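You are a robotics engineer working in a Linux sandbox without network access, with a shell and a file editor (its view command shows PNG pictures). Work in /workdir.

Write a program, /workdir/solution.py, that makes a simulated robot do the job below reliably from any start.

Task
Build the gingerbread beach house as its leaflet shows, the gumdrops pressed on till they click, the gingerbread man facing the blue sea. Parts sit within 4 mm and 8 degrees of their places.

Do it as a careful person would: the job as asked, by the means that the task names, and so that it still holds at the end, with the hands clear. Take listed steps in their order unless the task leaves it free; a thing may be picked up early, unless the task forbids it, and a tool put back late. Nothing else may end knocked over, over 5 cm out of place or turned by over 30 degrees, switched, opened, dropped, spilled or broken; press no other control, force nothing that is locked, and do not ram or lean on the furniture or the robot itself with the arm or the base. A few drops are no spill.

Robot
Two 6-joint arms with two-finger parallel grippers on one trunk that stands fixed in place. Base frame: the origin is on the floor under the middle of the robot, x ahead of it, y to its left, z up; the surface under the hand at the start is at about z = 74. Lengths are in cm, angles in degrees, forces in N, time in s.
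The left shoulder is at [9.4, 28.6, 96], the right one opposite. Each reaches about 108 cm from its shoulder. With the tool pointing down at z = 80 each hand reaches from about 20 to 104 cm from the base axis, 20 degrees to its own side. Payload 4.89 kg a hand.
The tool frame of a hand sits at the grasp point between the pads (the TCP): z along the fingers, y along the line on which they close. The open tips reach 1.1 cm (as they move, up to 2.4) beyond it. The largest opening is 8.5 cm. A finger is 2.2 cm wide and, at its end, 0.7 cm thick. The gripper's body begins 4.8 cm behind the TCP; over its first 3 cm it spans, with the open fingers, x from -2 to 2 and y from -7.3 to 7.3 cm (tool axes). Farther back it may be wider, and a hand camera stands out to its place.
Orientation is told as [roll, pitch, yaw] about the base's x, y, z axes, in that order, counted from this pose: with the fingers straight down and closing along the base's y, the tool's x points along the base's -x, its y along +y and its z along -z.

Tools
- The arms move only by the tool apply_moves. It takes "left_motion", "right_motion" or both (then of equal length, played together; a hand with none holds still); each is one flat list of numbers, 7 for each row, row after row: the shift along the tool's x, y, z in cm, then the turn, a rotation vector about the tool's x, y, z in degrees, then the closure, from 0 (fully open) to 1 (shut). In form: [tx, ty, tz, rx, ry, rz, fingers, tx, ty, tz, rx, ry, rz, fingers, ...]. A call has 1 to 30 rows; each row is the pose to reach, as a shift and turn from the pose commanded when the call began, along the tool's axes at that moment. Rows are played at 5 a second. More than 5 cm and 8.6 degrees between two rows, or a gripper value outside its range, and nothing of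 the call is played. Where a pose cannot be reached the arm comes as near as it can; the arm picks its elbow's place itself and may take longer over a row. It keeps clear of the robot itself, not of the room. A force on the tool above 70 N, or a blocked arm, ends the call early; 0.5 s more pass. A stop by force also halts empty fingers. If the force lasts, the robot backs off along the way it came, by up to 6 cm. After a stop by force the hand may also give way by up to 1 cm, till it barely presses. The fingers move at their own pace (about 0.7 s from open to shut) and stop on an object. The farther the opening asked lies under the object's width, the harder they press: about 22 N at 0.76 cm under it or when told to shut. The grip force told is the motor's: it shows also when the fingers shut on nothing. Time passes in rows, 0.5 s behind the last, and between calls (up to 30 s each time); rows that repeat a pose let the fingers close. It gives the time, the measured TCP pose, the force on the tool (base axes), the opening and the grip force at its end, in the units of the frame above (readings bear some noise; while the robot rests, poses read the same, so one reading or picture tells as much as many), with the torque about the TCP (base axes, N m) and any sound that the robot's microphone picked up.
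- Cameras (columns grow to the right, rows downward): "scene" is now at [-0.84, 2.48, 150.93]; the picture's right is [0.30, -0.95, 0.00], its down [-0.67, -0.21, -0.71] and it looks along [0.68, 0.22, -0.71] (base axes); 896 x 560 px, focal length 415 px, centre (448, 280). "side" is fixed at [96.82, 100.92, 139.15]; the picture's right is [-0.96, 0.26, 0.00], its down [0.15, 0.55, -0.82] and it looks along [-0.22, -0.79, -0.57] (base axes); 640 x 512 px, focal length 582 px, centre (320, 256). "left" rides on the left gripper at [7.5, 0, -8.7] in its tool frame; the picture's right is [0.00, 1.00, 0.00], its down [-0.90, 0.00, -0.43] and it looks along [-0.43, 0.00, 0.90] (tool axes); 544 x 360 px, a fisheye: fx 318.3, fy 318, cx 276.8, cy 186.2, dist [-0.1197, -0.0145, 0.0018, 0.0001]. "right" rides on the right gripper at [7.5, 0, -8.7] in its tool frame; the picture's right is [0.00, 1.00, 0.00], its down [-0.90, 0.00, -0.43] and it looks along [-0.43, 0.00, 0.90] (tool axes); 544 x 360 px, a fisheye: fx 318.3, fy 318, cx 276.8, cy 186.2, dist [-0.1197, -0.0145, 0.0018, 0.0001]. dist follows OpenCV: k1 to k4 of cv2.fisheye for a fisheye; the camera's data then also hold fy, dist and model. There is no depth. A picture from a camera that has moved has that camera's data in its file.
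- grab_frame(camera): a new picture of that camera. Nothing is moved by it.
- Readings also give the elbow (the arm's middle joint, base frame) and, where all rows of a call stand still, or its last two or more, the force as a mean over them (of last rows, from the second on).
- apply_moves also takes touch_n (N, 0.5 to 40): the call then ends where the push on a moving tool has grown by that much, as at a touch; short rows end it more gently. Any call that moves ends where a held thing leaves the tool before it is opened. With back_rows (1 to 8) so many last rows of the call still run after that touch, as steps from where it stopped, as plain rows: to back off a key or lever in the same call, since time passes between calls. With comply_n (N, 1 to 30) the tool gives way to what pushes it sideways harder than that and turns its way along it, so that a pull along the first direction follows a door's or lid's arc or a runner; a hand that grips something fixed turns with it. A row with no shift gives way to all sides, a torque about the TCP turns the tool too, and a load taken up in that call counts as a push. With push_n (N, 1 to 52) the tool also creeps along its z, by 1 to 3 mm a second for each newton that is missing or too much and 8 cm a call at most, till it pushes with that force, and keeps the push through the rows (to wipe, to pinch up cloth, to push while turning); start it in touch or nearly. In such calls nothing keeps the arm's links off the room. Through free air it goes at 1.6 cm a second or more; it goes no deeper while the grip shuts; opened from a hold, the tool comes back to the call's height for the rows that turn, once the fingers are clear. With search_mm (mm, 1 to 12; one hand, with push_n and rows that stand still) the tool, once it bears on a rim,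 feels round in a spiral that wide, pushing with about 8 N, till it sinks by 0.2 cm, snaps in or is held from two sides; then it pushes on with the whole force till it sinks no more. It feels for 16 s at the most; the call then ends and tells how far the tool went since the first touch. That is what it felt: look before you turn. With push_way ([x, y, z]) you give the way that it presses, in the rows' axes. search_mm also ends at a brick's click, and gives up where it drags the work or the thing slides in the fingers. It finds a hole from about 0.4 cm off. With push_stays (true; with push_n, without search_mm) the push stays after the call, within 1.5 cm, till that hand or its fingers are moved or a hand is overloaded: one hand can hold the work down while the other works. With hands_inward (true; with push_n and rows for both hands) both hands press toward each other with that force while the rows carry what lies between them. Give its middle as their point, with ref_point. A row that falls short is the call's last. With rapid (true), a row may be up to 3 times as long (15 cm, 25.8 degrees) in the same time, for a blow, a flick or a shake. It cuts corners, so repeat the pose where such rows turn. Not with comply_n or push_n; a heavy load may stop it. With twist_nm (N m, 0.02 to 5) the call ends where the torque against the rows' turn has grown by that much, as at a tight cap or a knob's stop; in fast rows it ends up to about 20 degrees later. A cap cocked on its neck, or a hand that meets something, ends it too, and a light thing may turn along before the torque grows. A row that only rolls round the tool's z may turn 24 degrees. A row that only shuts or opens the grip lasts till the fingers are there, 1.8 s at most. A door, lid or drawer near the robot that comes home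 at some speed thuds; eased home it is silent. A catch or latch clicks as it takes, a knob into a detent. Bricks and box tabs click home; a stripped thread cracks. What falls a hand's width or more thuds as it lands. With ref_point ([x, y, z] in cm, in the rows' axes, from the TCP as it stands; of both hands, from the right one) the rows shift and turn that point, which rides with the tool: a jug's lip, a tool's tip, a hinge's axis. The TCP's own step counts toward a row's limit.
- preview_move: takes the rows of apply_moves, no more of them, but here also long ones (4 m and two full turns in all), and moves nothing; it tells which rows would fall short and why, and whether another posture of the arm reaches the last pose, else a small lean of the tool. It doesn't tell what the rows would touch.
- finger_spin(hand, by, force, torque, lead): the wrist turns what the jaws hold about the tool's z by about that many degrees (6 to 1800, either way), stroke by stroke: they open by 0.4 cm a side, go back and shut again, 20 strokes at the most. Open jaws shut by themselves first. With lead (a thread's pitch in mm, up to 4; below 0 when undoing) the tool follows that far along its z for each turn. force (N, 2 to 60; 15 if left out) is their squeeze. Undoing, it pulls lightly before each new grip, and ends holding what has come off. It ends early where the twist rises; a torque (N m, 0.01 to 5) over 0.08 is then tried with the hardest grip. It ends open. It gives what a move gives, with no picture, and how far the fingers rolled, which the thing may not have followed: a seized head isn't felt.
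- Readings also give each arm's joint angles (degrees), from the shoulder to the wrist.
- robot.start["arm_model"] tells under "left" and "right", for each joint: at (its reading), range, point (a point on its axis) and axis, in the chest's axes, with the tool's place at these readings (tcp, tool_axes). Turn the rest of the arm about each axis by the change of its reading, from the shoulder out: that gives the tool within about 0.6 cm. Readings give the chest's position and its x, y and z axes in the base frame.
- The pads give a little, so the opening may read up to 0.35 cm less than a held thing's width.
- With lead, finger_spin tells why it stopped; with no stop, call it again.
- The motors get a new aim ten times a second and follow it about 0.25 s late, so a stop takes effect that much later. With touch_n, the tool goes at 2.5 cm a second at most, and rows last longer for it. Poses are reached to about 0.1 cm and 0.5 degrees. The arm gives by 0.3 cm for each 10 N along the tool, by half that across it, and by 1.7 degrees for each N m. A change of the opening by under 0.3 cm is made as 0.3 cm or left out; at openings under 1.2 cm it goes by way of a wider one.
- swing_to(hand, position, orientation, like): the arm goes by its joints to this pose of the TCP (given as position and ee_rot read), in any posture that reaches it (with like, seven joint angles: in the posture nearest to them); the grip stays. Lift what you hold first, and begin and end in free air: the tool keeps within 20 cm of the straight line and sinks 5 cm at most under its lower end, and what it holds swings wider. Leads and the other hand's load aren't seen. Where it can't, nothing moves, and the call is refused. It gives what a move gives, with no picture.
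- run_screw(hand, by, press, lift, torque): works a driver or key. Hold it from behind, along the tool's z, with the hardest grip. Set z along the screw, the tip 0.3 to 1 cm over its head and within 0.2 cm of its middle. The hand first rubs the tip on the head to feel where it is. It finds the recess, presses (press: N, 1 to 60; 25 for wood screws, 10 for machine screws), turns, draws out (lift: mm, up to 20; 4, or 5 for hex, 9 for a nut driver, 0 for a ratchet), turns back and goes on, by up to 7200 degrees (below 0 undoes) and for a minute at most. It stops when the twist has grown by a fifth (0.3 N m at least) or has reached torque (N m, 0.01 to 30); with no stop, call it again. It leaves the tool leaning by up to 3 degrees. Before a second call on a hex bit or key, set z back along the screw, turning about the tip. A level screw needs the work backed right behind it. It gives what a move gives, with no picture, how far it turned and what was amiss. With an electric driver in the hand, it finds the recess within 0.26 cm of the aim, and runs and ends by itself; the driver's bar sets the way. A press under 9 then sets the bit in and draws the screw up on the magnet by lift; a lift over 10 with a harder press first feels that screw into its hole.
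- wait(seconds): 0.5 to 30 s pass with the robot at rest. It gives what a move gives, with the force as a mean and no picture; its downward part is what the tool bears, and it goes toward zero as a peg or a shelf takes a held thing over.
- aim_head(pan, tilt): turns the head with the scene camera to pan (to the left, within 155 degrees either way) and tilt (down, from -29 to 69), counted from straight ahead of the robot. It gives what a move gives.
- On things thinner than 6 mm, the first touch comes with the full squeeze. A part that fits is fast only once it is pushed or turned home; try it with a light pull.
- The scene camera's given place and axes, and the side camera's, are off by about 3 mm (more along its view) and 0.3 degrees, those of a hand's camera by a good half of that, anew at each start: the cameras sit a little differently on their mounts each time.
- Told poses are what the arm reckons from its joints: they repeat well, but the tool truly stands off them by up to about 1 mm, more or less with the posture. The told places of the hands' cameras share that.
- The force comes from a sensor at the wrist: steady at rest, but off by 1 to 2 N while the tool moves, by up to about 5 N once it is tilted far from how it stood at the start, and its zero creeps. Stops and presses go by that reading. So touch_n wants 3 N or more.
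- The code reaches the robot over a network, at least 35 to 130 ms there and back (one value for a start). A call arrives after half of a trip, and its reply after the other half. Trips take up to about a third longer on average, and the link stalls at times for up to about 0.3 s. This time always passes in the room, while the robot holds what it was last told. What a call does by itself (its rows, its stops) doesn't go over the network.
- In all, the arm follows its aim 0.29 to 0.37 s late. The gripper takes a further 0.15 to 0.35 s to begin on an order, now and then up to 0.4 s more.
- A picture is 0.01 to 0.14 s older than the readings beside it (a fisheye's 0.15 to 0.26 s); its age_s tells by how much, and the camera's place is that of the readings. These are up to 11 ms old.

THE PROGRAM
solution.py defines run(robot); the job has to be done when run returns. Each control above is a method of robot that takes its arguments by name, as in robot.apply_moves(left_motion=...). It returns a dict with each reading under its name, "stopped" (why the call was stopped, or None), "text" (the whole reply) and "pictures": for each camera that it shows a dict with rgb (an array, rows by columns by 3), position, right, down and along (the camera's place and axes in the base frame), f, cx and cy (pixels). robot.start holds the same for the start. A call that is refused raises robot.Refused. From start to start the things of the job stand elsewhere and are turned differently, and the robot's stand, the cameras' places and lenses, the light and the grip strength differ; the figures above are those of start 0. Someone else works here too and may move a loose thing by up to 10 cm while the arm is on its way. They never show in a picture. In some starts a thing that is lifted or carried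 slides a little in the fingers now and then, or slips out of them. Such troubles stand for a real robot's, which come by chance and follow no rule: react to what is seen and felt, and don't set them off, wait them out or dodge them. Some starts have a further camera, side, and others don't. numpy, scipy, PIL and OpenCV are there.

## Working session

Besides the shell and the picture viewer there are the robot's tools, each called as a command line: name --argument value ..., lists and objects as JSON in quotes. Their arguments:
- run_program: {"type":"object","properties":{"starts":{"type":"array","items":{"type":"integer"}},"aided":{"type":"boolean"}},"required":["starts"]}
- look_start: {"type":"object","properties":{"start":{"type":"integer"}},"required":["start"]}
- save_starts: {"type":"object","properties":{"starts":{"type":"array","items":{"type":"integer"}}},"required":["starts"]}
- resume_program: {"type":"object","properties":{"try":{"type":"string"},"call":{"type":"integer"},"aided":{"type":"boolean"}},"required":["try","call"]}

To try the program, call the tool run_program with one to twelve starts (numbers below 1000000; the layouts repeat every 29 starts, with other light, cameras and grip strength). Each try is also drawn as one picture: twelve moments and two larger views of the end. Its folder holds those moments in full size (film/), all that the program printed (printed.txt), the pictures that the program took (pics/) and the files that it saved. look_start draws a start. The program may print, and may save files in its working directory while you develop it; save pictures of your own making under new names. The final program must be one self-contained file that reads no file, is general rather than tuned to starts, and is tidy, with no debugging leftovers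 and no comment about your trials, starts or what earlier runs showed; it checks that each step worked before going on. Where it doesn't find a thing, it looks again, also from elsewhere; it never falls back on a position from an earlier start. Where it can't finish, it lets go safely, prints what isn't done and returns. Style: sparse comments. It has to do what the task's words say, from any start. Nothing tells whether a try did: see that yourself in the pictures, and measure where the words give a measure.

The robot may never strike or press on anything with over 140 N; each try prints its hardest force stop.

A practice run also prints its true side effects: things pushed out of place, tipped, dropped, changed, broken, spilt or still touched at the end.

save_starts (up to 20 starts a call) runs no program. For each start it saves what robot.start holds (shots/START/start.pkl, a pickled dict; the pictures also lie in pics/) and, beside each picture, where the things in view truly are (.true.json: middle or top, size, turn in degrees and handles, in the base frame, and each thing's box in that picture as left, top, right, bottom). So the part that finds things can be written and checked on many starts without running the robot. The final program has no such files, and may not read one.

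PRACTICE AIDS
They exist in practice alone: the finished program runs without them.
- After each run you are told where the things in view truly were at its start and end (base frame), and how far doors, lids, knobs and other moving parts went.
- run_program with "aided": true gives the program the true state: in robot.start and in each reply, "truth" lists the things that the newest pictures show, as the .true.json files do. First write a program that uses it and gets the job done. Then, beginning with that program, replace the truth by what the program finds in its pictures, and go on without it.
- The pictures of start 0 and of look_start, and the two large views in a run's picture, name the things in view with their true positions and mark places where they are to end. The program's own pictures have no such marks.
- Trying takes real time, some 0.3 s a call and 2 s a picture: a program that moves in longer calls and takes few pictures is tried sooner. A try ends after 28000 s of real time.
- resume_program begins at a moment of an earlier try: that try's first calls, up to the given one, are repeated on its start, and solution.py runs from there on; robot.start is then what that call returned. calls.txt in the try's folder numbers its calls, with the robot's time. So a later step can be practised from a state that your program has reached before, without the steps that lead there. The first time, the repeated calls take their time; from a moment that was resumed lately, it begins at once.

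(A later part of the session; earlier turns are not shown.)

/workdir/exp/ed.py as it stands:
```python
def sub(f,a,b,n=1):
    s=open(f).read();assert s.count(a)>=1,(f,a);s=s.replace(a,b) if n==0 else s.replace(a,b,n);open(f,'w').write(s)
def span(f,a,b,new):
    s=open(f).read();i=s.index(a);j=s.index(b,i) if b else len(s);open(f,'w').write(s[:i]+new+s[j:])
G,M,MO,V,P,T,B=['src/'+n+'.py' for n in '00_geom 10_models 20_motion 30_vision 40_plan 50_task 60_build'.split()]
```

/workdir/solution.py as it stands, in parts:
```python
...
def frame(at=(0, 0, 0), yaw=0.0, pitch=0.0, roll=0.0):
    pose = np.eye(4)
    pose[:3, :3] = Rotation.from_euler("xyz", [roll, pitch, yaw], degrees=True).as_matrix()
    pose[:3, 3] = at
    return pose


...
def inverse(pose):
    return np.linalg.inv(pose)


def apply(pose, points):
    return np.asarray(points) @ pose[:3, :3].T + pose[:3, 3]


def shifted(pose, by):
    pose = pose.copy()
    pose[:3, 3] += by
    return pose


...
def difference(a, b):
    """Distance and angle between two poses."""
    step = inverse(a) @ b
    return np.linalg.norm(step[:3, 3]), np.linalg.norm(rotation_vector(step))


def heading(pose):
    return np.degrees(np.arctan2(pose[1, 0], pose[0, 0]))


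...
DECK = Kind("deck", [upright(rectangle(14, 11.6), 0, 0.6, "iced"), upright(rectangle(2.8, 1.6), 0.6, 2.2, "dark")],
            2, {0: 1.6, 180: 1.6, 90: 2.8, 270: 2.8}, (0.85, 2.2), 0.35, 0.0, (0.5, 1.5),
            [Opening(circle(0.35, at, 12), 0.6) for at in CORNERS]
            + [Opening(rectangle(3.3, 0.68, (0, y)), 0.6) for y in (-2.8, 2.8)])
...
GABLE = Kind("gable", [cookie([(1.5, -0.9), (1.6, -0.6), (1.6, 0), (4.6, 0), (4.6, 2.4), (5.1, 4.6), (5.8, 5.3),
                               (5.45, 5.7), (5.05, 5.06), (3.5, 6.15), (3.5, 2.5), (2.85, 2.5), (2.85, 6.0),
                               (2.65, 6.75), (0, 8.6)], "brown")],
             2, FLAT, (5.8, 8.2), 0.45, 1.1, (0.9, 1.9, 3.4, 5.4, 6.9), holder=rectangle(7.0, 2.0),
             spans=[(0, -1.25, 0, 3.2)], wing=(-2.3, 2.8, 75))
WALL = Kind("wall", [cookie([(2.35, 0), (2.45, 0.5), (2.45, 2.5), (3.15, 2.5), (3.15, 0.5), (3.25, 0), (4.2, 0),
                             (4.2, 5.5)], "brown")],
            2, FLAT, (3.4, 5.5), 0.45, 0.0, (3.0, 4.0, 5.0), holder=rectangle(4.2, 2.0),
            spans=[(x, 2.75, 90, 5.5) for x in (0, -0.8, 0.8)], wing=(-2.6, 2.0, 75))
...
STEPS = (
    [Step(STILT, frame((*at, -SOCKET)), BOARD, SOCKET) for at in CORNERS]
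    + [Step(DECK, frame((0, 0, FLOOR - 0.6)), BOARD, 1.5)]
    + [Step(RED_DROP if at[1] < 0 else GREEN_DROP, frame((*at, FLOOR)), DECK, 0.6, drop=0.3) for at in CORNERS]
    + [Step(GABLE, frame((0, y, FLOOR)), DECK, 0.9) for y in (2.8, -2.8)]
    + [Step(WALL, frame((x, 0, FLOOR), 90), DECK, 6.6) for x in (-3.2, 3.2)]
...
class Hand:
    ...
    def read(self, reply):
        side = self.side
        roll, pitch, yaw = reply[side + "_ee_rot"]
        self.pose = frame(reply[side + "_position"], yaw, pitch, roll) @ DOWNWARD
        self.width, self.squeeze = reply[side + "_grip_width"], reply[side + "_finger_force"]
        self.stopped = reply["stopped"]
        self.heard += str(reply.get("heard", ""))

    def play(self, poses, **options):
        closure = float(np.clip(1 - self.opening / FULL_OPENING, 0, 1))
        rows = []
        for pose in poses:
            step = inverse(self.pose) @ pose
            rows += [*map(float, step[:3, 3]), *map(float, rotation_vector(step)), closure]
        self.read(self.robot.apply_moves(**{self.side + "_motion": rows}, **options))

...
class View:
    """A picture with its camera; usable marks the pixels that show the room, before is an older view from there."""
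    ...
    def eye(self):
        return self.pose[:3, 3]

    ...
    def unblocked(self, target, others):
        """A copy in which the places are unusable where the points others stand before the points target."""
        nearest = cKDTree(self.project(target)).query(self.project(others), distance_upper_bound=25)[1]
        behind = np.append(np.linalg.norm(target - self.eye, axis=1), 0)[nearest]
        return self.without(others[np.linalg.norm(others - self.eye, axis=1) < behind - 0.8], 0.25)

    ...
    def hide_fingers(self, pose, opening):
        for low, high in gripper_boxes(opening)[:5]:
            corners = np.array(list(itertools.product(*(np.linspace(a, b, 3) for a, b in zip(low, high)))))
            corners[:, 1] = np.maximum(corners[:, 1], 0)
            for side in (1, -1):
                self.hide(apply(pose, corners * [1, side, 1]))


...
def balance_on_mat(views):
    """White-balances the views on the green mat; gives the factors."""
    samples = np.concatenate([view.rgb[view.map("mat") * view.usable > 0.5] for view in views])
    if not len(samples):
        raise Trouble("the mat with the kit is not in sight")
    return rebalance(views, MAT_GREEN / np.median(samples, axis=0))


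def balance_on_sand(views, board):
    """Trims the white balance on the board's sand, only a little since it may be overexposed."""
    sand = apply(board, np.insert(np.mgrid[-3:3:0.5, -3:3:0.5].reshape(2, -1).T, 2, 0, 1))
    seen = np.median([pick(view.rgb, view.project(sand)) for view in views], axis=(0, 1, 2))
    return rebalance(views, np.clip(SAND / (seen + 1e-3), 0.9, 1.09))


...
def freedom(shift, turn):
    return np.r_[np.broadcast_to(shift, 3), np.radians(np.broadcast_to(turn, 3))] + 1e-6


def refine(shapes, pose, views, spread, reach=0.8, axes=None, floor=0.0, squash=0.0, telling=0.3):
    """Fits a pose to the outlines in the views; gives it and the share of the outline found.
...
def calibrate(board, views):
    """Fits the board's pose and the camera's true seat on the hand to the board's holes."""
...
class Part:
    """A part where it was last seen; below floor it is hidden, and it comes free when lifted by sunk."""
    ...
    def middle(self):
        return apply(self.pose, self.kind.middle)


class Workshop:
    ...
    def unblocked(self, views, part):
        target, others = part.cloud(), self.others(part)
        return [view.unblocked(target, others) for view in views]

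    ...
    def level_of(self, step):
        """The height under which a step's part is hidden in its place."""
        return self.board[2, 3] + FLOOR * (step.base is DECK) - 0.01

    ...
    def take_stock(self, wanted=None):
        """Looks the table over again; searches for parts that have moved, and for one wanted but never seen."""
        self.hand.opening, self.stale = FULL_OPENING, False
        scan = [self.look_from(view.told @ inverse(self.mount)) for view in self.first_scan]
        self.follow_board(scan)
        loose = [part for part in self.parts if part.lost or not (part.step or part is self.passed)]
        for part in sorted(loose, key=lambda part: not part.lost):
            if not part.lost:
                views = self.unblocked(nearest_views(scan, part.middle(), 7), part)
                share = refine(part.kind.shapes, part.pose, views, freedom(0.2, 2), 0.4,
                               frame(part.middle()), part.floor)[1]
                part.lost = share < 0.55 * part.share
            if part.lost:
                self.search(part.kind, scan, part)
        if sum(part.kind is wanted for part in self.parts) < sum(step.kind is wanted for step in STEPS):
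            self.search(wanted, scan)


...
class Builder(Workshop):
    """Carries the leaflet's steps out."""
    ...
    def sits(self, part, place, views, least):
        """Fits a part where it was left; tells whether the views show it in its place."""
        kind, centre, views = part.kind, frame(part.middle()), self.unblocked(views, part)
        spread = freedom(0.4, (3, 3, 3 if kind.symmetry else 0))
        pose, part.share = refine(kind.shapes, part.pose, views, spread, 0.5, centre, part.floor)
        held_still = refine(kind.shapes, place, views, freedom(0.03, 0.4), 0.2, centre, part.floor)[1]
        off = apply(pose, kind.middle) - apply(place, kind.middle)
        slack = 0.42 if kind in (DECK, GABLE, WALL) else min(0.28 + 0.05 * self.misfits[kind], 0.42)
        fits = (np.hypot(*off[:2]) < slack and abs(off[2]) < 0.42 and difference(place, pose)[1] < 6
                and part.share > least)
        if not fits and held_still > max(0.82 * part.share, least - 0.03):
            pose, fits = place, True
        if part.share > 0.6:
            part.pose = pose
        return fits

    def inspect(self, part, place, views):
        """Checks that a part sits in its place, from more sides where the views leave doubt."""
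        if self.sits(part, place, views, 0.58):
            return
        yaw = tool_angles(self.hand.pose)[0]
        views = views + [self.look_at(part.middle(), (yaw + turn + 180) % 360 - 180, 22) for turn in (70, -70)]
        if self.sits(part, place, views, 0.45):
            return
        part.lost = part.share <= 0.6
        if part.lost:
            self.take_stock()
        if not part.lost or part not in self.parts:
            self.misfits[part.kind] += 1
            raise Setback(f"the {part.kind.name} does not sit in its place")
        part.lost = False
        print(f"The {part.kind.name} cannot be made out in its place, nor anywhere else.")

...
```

View /workdir/o.png

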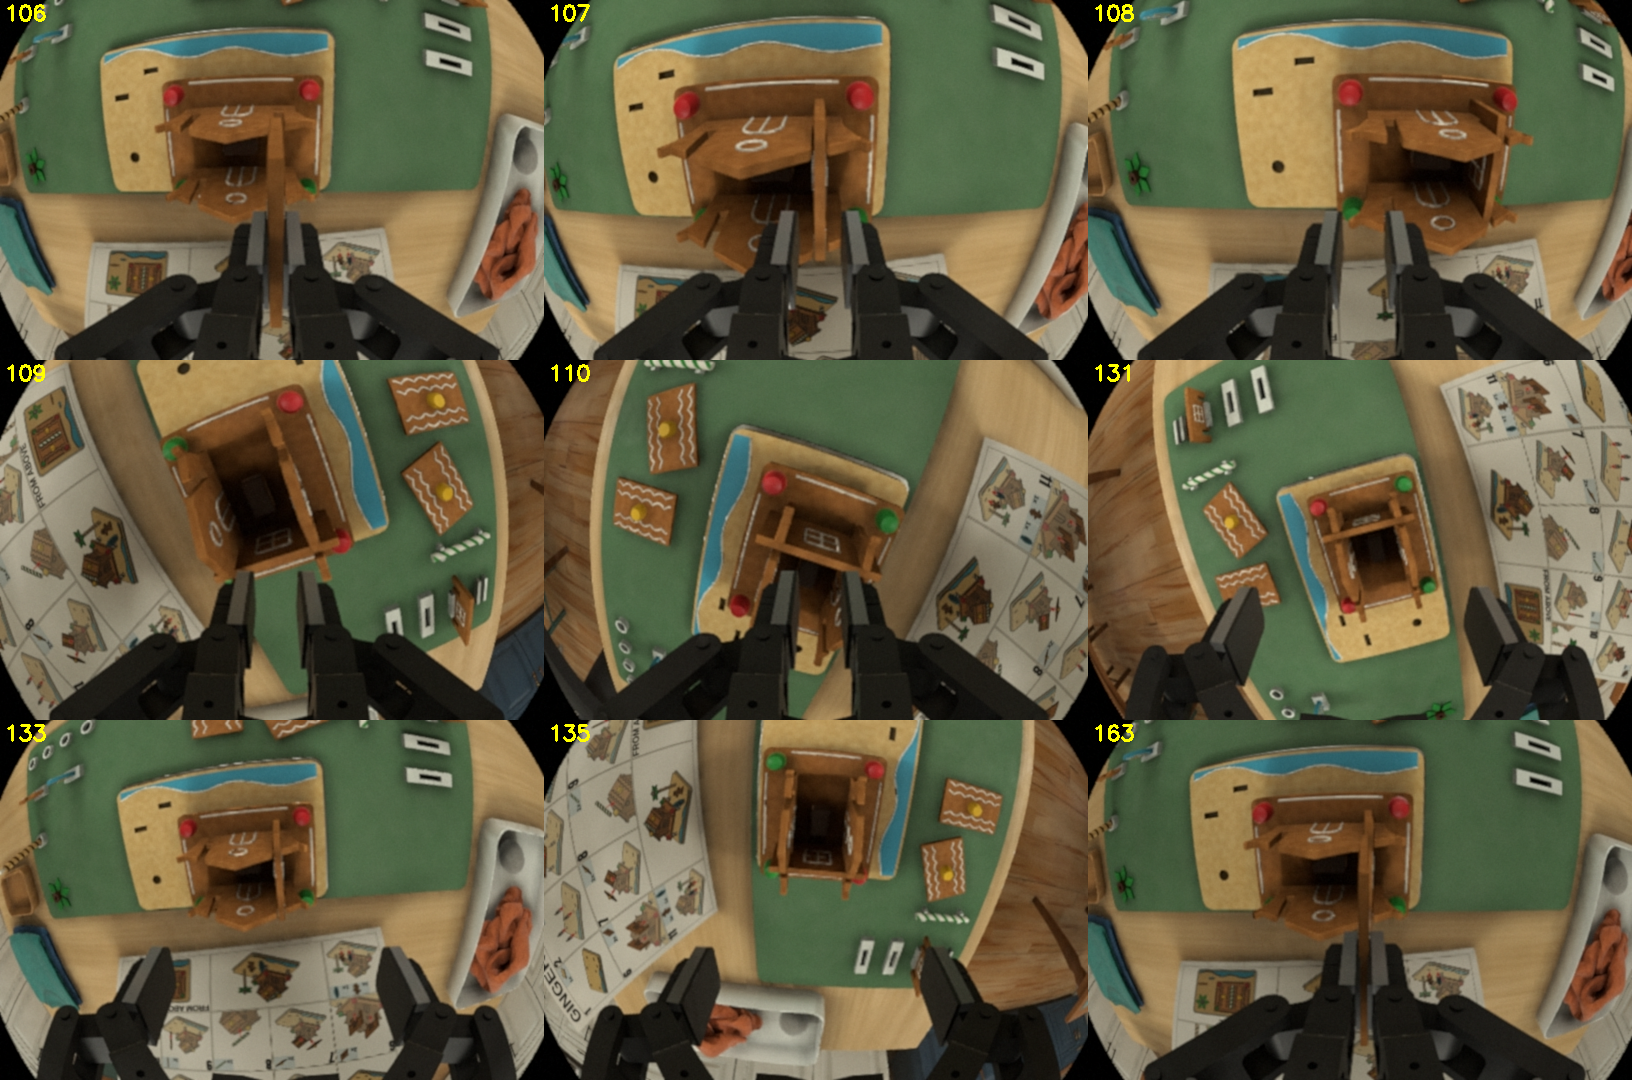

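View /workdir/f0.png

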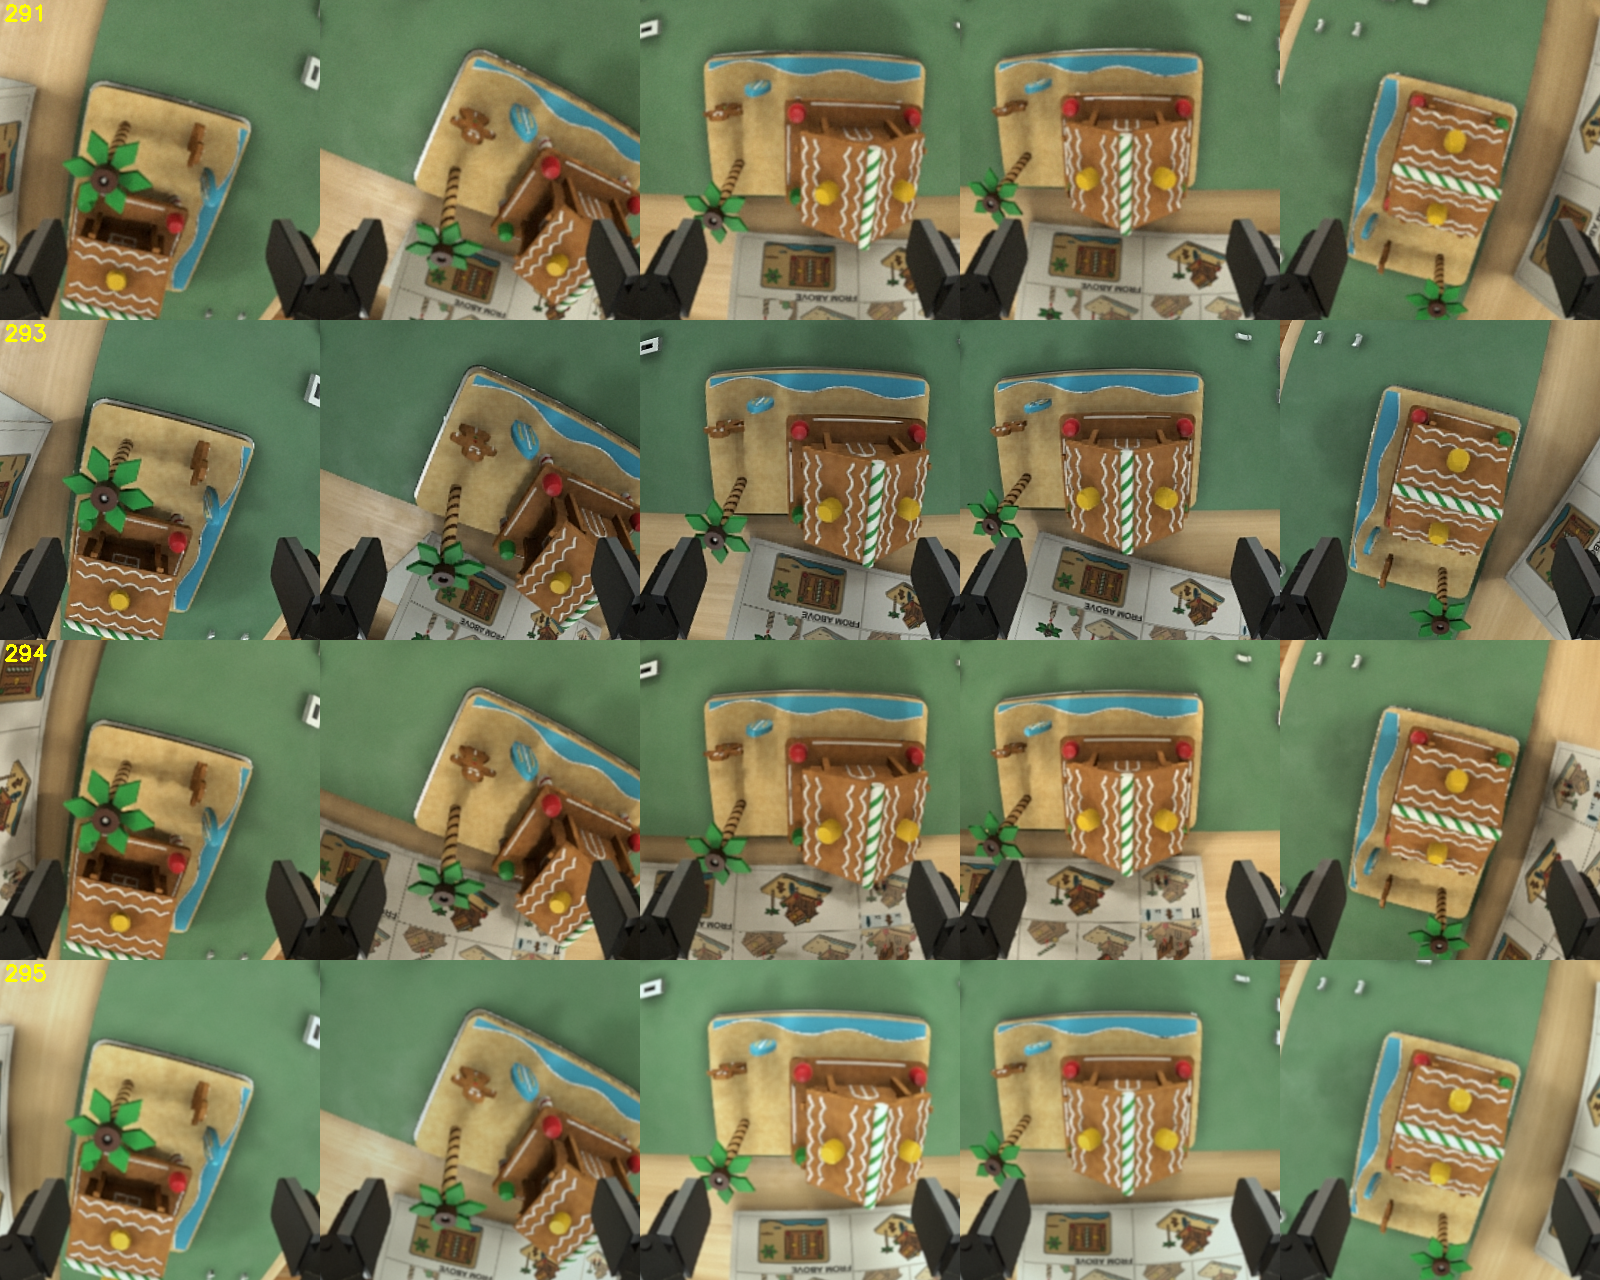

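View /workdir/f1.png

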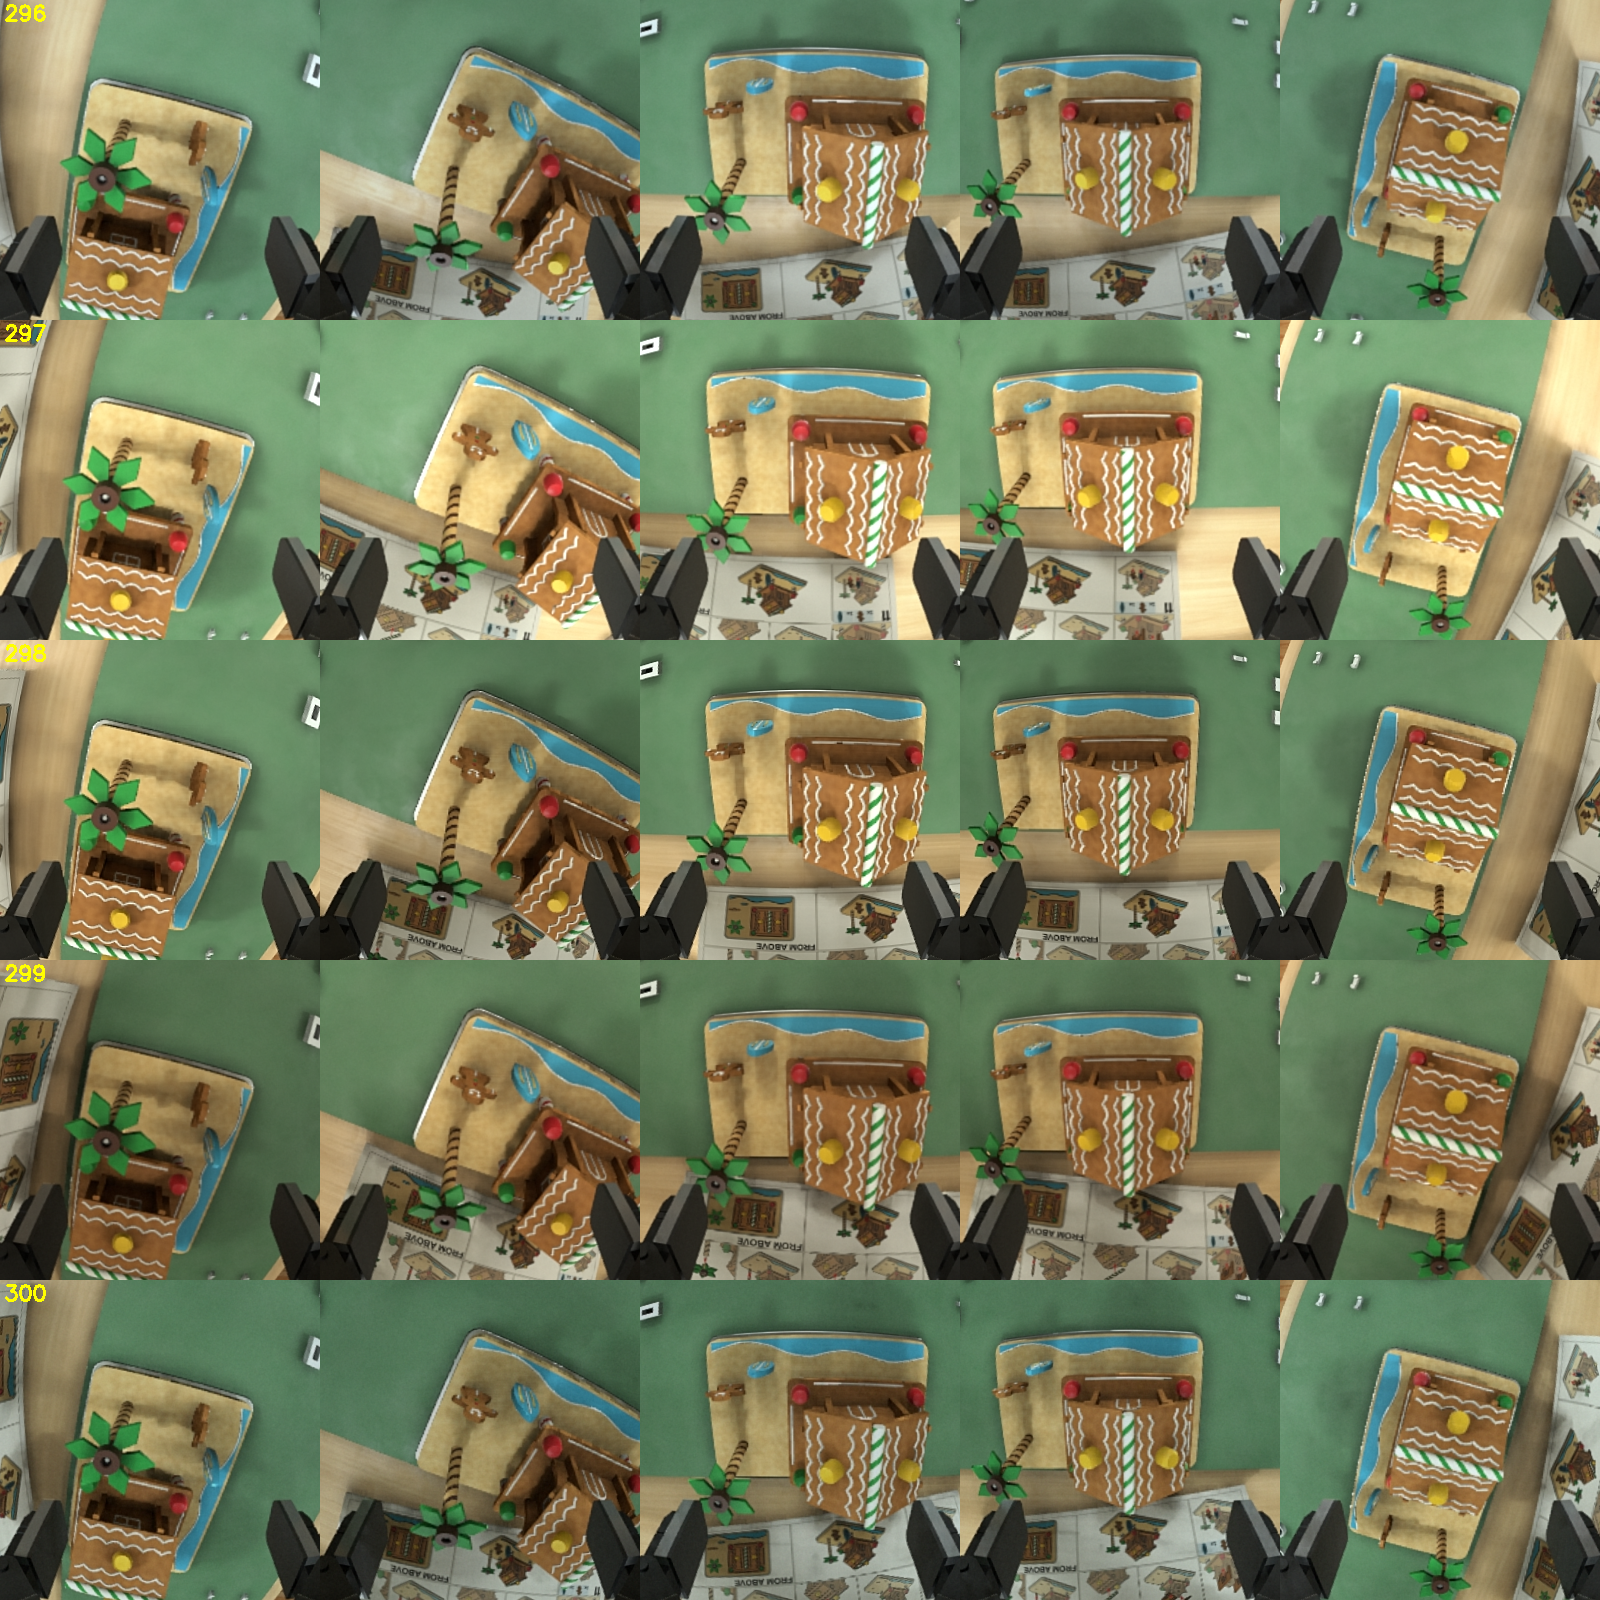

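```bash
cd /workdir && cat > exp/t70.py <<'E'
import sys,glob,cv2,numpy as np,os,json
sys.path.insert(0,'.')
import importlib
S=importlib.import_module(sys.argv[1])
from collections import Counter
def load(run):
    F=sorted(glob.glob(f'{run}/pics/*left.png'),key=lambda f:int(os.path.basename(f).split('_')[0]))
    def shot(n):
        f=F[n];j=json.load(open(f[:-4]+'.json')); j['rgb']=cv2.imread(f)[...,::-1].copy(); return j
    return F,shot
m=np.eye(4); m[:3,3]=(7.5,0,-8.7); m[:3,:3]=S.Rotation.from_matrix(np.c_[(0,1,0),(-.9,0,-.43),(-.43,0,.9)]).as_matrix()
run='runs/049_start292';F,shot=load(run)
def view(n,w,bal=1.0,fix=np.eye(4)):
    v=S.View(shot(n),bal);v.pose=v.told@fix;v.hide_fingers(v.told@S.inverse(m),w);return v
V=[view(n,8.5) for n in range(1,8)]
bal=S.balance_on_mat(V);board=S.frame((90.55,22.33,76.5),-135)
bal=bal*S.balance_on_sand(V,board)
board,fix,sh=S.calibrate(board,V);print('cal',sh,board[:3,3],S.heading(board))
b=S.Builder.__new__(S.Builder);b.board=board;b.misfits=Counter();b.parts=[]
fr=S.frame((90.65,22.25,board[2,3]),S.heading(board))
for st in S.STEPS[:11]:
    p=S.Part(st.kind,(fr if st.base is S.DECK or st.kind is S.DECK else board)@st.place,0.8,0.0);p.step=st;b.parts.append(p)
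st=S.STEPS[11];place=fr@st.place
W=[view(n,1.8,bal,fix) for n in range(106,110)]
for d in ((0,0,0),(-.1,.1,0),(.1,.1,0),(-.1,-.1,0),(-.15,.1,0)):
    pl=S.shifted(place,d)
    part=S.Part(S.WALL,pl,0.8,b.level_of(st));b.parts.append(part)
    for vs,least in ((W[:2],.58),(W,.45)):
        centre=S.frame(part.middle());u=b.unblocked(vs,part)
        pose,share=S.refine(S.WALL.shapes,part.pose,u,S.freedom(0.4,3),0.5,centre,part.floor)
        still=S.refine(S.WALL.shapes,pl,u,S.freedom(0.03,0.4),0.2,centre,part.floor)[1]
        off=S.apply(pose,S.WALL.middle)-S.apply(pl,S.WALL.middle)
        print(d,len(vs),'share %.2f still %.2f'%(share,still),np.round(off@board[:3,:3],2),round(S.difference(pl,pose)[1],1),b.sits(part,pl,vs,least))
    b.parts.pop()
E
OMP_NUM_THREADS=1 python3 exp/t70.py final_v3; echo 'def run(robot):
    pass' > solution.py
```

```text
cal 0.9976359338061466 [90.40859471 22.45376108 76.44073934] -134.92071509975924
(0, 0, 0) 2 share 0.43 still 0.29 [ 0.01 -0.59  0.31] 0.9 False
(0, 0, 0) 4 share 0.51 still 0.45 [-0.36 -0.48  0.12] 7.3 True
(-0.1, 0.1, 0) 2 share 0.46 still 0.31 [-0.33 -0.48 -0.12] 2.9 False
(-0.1, 0.1, 0) 4 share 0.44 still 0.43 [ 0.07 -0.53  0.04] 2.3 True
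(0.1, 0.1, 0) 2 share 0.44 still 0.29 [ 0.1  -0.57  0.24] 1.0 False
(0.1, 0.1, 0) 4 share 0.55 still 0.31 [-0.22 -0.48  0.13] 7.4 False
(-0.1, -0.1, 0) 2 share 0.45 still 0.33 [-0.1  -0.6   0.35] 0.7 False
(-0.1, -0.1, 0) 4 share 0.51 still 0.31 [-0.49 -0.48  0.13] 7.3 False
(-0.15, 0.1, 0) 2 share 0.45 still 0.40 [-0.34 -0.47 -0.12] 2.6 False
(-0.15, 0.1, 0) 4 share 0.48 still 0.46 [ 0.03 -0.51  0.05] 2.3 True
```

resume_program --try "049_start292" --call 1

```text
start 292: the program ran to its end; ended at 3 s after 0 calls; force stops 0; side effects: none; picture: runs/050_start292/film.png
truly, at the start (base frame, cm): candy stilt middle [59.9, 22.8, 77.9], turned -135.0 degrees; candy stilt middle [56.5, 19.4, 77.9], turned -135.0 degrees; candy stilt middle [53.1, 16.1, 77.9], turned -135.0 degrees; candy stilt middle [49.7, 12.7, 77.9], turned -135.0 degrees; gingerbread deck middle [106.4, 34.2, 76.0], turned -49.0 degrees; gingerbread gable middle [100.5, 44.5, 79.8], turned -135.0 degrees; gingerbread wall middle [94.0, 51.0, 77.6], turned -135.0 degrees; gingerbread roof middle [83.3, 39.3, 75.8], turned -24.0 degrees; gingerbread gable middle [97.2, 47.7, 79.8], turned -135.0 degrees; gingerbread wall middle [90.7, 54.2, 77.6], turned -135.0 degrees; gingerbread roof middle [75.4, 33.8, 75.8], turned -135.0 degrees; ridge candy middle [87.1, 45.5, 76.2], turned -135.0 degrees; palm trunk middle [61.3, 3.0, 81.6], turned -135.0 degrees; palm top middle [69.1, -3.7, 75.6], turned 58.0 degrees; cookie surfboard middle [62.6, 15.9, 78.6], turned -135.0 degrees; gingerbread man middle [56.4, 9.8, 78.3], turned -135.0 degrees
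truly, at the end (base frame, cm): candy stilt middle [59.9, 22.8, 77.9], turned -135.0 degrees; candy stilt middle [56.5, 19.4, 77.9], turned -135.0 degrees; candy stilt middle [53.1, 16.1, 77.9], turned -135.0 degrees; candy stilt middle [49.7, 12.7, 77.9], turned -135.0 degrees; gingerbread deck middle [106.4, 34.2, 76.0], turned -49.0 degrees; gingerbread gable middle [100.5, 44.5, 79.8], turned -135.0 degrees; gingerbread wall middle [94.0, 51.0, 77.6], turned -135.0 degrees; gingerbread roof middle [83.3, 39.3, 75.8], turned -24.0 degrees; gingerbread gable middle [97.2, 47.7, 79.8], turned -135.0 degrees; gingerbread wall middle [90.7, 54.2, 77.6], turned -135.0 degrees; gingerbread roof middle [75.4, 33.8, 75.8], turned -135.0 degrees; ridge candy middle [87.1, 45.5, 76.2], turned -135.0 degrees; palm trunk middle [61.3, 3.0, 81.6], turned -135.0 degrees; palm top middle [69.1, -3.7, 75.6], turned 58.0 degrees; cookie surfboard middle [62.6, 15.9, 78.6], turned -135.0 degrees; gingerbread man middle [56.4, 9.8, 78.3], turned -135.0 degrees
```

```bash
cd /workdir && cp final_v3.py solution.py
```

```text
(no output)
```

```bash
cd /workdir && PYTHONPATH=exp python3 - <<'E'
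from ed import *
sub(B, """        slack = 0.42 if kind in (DECK, GABLE, WALL) else min(0.28 + 0.05 * self.misfits[kind], 0.42)
        fits = (np.hypot(*off[:2]) < slack and abs(off[2]) < 0.42 and difference(place, pose)[1] < 6
                and part.share > least)
        if not fits and held_still > max(0.82 * part.share, least - 0.03):
            pose, fits = place, True
""", """        slack = 0.42 if kind in (DECK, GABLE, WALL) else min(0.28 + 0.05 * self.misfits[kind], 0.42)
        sunk = abs(off[2]) < 0.42 and part.share > least
        fits = sunk and np.hypot(*off[:2]) < slack and difference(place, pose)[1] < 6
        # A wall gets down to its height only in the gables' slots, which leave it no play.
        locked = kind is WALL and sunk and np.hypot(*off[:2]) < 0.9
        if not fits and (locked or held_still > max(0.82 * part.share, least - 0.03)):
            pose, fits = place, True
""")
sub(B, """        if part.lost:
            self.take_stock()
        if not part.lost or part not in self.parts:""", """        self.take_stock()
        if not part.lost or part not in self.parts:""")
sub(B, """        part.lost = False
        print(f"The {part.kind.name} cannot""", """        part.pose, part.lost = place, False
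        print(f"The {part.kind.name} cannot""")
E
python3 final.py && cp solution.py final_v4.py && cp final_v3.py solution.py && diff final_v3.py final_v4.py; OMP_NUM_THREADS=1 python3 exp/t70.py final_v4
cat > exp/t71.py <<'E'
exec(open('exp/t70.py').read().split('W=[')[0])
# pictures in which that place is still empty (taken after the second gable), and the wall imagined too high or low
for name,W,dz in (('empty',[view(n,1.8,bal,fix) for n in (96,97,101,102)],0),('sits 1.2 higher',[view(n,1.8,bal,fix) for n in range(106,110)],-1.2),('sits 2.5 higher',[view(n,1.8,bal,fix) for n in range(106,110)],-2.5)):
  for d in ((0,0,0),(-.1,.1,0),(.1,.1,0)):
    pl=S.shifted(place,np.array(d)+[0,0,dz]);part=S.Part(S.WALL,pl,0.8,b.level_of(st));b.parts.append(part)
    print(name,d,[(b.sits(part,pl,vs,least),round(part.share,2)) for vs,least in ((W[:2],.58),(W,.45))]);b.parts.pop()
E
OMP_NUM_THREADS=1 python3 exp/t71.py final_v4
```

```text
unused def run
undefined set()
2026 lines; longest 120 over 125: 0
1809,1811c1809,1813
<         fits = (np.hypot(*off[:2]) < slack and abs(off[2]) < 0.42 and difference(place, pose)[1] < 6
<                 and part.share > least)
<         if not fits and held_still > max(0.82 * part.share, least - 0.03):
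---
>         sunk = abs(off[2]) < 0.42 and part.share > least
>         fits = sunk and np.hypot(*off[:2]) < slack and difference(place, pose)[1] < 6
>         # A wall gets down to its height only in the gables' slots, which leave it no play.
>         locked = kind is WALL and sunk and np.hypot(*off[:2]) < 0.9
>         if not fits and (locked or held_still > max(0.82 * part.share, least - 0.03)):
1826,1827c1828
<         if part.lost:
<             self.take_stock()
---
>         self.take_stock()
1831c1832
<         part.lost = False
---
>         part.pose, part.lost = place, False
cal 0.9976359338061466 [90.40859471 22.45376108 76.44073934] -134.92071509975924
(0, 0, 0) 2 share 0.43 still 0.29 [ 0.01 -0.59  0.31] 0.9 False
(0, 0, 0) 4 share 0.51 still 0.45 [-0.36 -0.48  0.12] 7.3 True
(-0.1, 0.1, 0) 2 share 0.46 still 0.31 [-0.33 -0.48 -0.12] 2.9 False
(-0.1, 0.1, 0) 4 share 0.44 still 0.43 [ 0.07 -0.53  0.04] 2.3 True
(0.1, 0.1, 0) 2 share 0.44 still 0.29 [ 0.1  -0.57  0.24] 1.0 False
(0.1, 0.1, 0) 4 share 0.55 still 0.31 [-0.22 -0.48  0.13] 7.4 True
(-0.1, -0.1, 0) 2 share 0.45 still 0.33 [-0.1  -0.6   0.35] 0.7 False
(-0.1, -0.1, 0) 4 share 0.51 still 0.31 [-0.49 -0.48  0.13] 7.3 True
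(-0.15, 0.1, 0) 2 share 0.45 still 0.40 [-0.34 -0.47 -0.12] 2.6 False
(-0.15, 0.1, 0) 4 share 0.48 still 0.46 [ 0.03 -0.51  0.05] 2.3 True
cal 0.9976359338061466 [90.40859471 22.45376108 76.44073934] -134.92071509975924
empty (0, 0, 0) [(np.False_, np.float64(0.11)), (np.False_, np.float64(0.06))]
empty (-0.1, 0.1, 0) [(np.False_, np.float64(0.13)), (np.False_, np.float64(0.06))]
empty (0.1, 0.1, 0) [(np.False_, np.float64(0.11)), (np.False_, np.float64(0.07))]
sits 1.2 higher (0, 0, 0) [(True, np.float64(0.62)), (True, np.float64(0.69))]
sits 1.2 higher (-0.1, 0.1, 0) [(True, np.float64(0.64)), (True, np.float64(0.56))]
sits 1.2 higher (0.1, 0.1, 0) [(True, np.float64(0.63)), (True, np.float64(0.69))]
sits 2.5 higher (0, 0, 0) [(np.False_, np.float64(0.4)), (np.False_, np.float64(0.59))]
sits 2.5 higher (-0.1, 0.1, 0) [(np.False_, np.float64(0.45)), (np.False_, np.float64(0.68))]
sits 2.5 higher (0.1, 0.1, 0) [(np.False_, np.float64(0.44)), (np.False_, np.float64(0.51))]
```

```bash
cd /workdir && OMP_NUM_THREADS=1 python3 exp/t71.py final_v3 | grep 1.2 ; cat > exp/t72.py <<'E'
exec(open('exp/t70.py').read().split('W=[')[0])
W=[view(n,1.8,bal,fix) for n in range(106,110)]
# as in the program: the fit starts from the height that the hand felt
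for dz in (0.6,1.2,2.0):
  for d in ((0,0,0),(-.1,.1,0),(.1,.1,0)):
    felt=S.shifted(place,np.array(d,float));pl=S.shifted(felt,[0,0,-dz]);part=S.Part(S.WALL,felt,0.8,b.level_of(st));b.parts.append(part)
    print(dz,d,[(bool(b.sits(part,pl,vs,least)),round(float(part.share),2)) for vs,least in ((W[:2],.58),(W,.45))]);b.parts.pop()
E
for v in final_v3 final_v4; do echo $v; OMP_NUM_THREADS=1 python3 exp/t72.py $v; done; grep -n "short > 0.4" -B8 -A8 final_v4.py
```

```text
cal 0.9976359338061466 [90.40859471 22.45376108 76.44073934] -134.92071509975924
sits 1.2 higher (0, 0, 0) [(np.False_, np.float64(0.62)), (np.False_, np.float64(0.7))]
sits 1.2 higher (-0.1, 0.1, 0) [(np.False_, np.float64(0.64)), (np.False_, np.float64(0.72))]
sits 1.2 higher (0.1, 0.1, 0) [(np.False_, np.float64(0.63)), (np.False_, np.float64(0.72))]
final_v3
cal 0.9976359338061466 [90.40859471 22.45376108 76.44073934] -134.92071509975924
0.6 (0, 0, 0) [(False, 0.43), (False, 0.51)]
0.6 (-0.1, 0.1, 0) [(False, 0.46), (False, 0.44)]
0.6 (0.1, 0.1, 0) [(False, 0.44), (False, 0.55)]
1.2 (0, 0, 0) [(False, 0.43), (False, 0.51)]
1.2 (-0.1, 0.1, 0) [(False, 0.46), (False, 0.44)]
1.2 (0.1, 0.1, 0) [(False, 0.44), (False, 0.55)]
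2.0 (0, 0, 0) [(False, 0.43), (False, 0.51)]
2.0 (-0.1, 0.1, 0) [(False, 0.46), (False, 0.44)]
2.0 (0.1, 0.1, 0) [(False, 0.44), (False, 0.55)]
final_v4
cal 0.9976359338061466 [90.40859471 22.45376108 76.44073934] -134.92071509975924
0.6 (0, 0, 0) [(False, 0.43), (False, 0.51)]
0.6 (-0.1, 0.1, 0) [(False, 0.46), (False, 0.44)]
0.6 (0.1, 0.1, 0) [(False, 0.44), (False, 0.55)]
1.2 (0, 0, 0) [(False, 0.43), (False, 0.51)]
1.2 (-0.1, 0.1, 0) [(False, 0.46), (False, 0.44)]
1.2 (0.1, 0.1, 0) [(False, 0.44), (False, 0.55)]
2.0 (0, 0, 0) [(False, 0.43), (False, 0.51)]
2.0 (-0.1, 0.1, 0) [(False, 0.46), (False, 0.44)]
2.0 (0.1, 0.1, 0) [(False, 0.44), (False, 0.55)]
1931-            # Let go just over the slot's floor, it settles upright and cannot jam askew.
1932-            self.go([shifted(self.hand.pose, 0.3 * UP)] * 2)
1933-        place, short = shifted(place, -step.drop * UP), short + step.drop
1934-        self.release(place, self.level_of(step), step.rim)
1935-        if kind in (RED_DROP, GREEN_DROP):
1936-            short = self.press(part, short, (12, 18, 26, 36, 48))
1937-        elif step.rim and short > 0.3:
1938-            short = self.press(part, short, (6,))
1939:        if step.rim and short > 0.4:
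1940-            part.pose = shifted(place, short * UP)
1941-        if "snap" not in self.hand.heard or kind not in (RED_DROP, GREEN_DROP):
1942-            self.inspect(part, place, [self.snap(), self.look_from(self.beside(self.hand.pose))])
1943-        part.step, part.place = step, place
1944-        return True
1945-
1946-    def recover(self):
1947-        """Frees the hand after a setback."""
```

```bash
cd /workdir && PYTHONPATH=exp python3 - <<'E'
from ed import *
sub(B, """        sunk = abs(off[2]) < 0.42 and part.share > least
        fits = sunk and np.hypot(*off[:2]) < slack and difference(place, pose)[1] < 6
        # A wall gets down to its height only in the gables' slots, which leave it no play.
        locked = kind is WALL and sunk and np.hypot(*off[:2]) < 0.9
        if not fits and (locked or held_still > max(0.82 * part.share, least - 0.03)):
""", """        fits = (np.hypot(*off[:2]) < slack and abs(off[2]) < 0.42 and difference(place, pose)[1] < 6
                and part.share > least)
        if not fits and held_still > max(0.82 * part.share, least - 0.03):
""")
E
python3 final.py && cp solution.py final_v4.py && diff final_v3.py final_v4.py; grep -n "def inspect" -A17 solution.py; rm -rf src_v12; cp -r src src_v12
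```

```text
unused def run
undefined set()
2024 lines; longest 120 over 125: 0
1826,1827c1826
<         if part.lost:
<             self.take_stock()
---
>         self.take_stock()
1831c1830
<         part.lost = False
---
>         part.pose, part.lost = place, False
1817:    def inspect(self, part, place, views):
1818-        """Checks that a part sits in its place, from more sides where the views leave doubt."""
1819-        if self.sits(part, place, views, 0.58):
1820-            return
1821-        yaw = tool_angles(self.hand.pose)[0]
1822-        views = views + [self.look_at(part.middle(), (yaw + turn + 180) % 360 - 180, 22) for turn in (70, -70)]
1823-        if self.sits(part, place, views, 0.45):
1824-            return
1825-        part.lost = part.share <= 0.6
1826-        self.take_stock()
1827-        if not part.lost or part not in self.parts:
1828-            self.misfits[part.kind] += 1
1829-            raise Setback(f"the {part.kind.name} does not sit in its place")
1830-        part.pose, part.lost = place, False
1831-        print(f"The {part.kind.name} cannot be made out in its place, nor anywhere else.")
1832-
1833-    # ---- the steps
1834-
```

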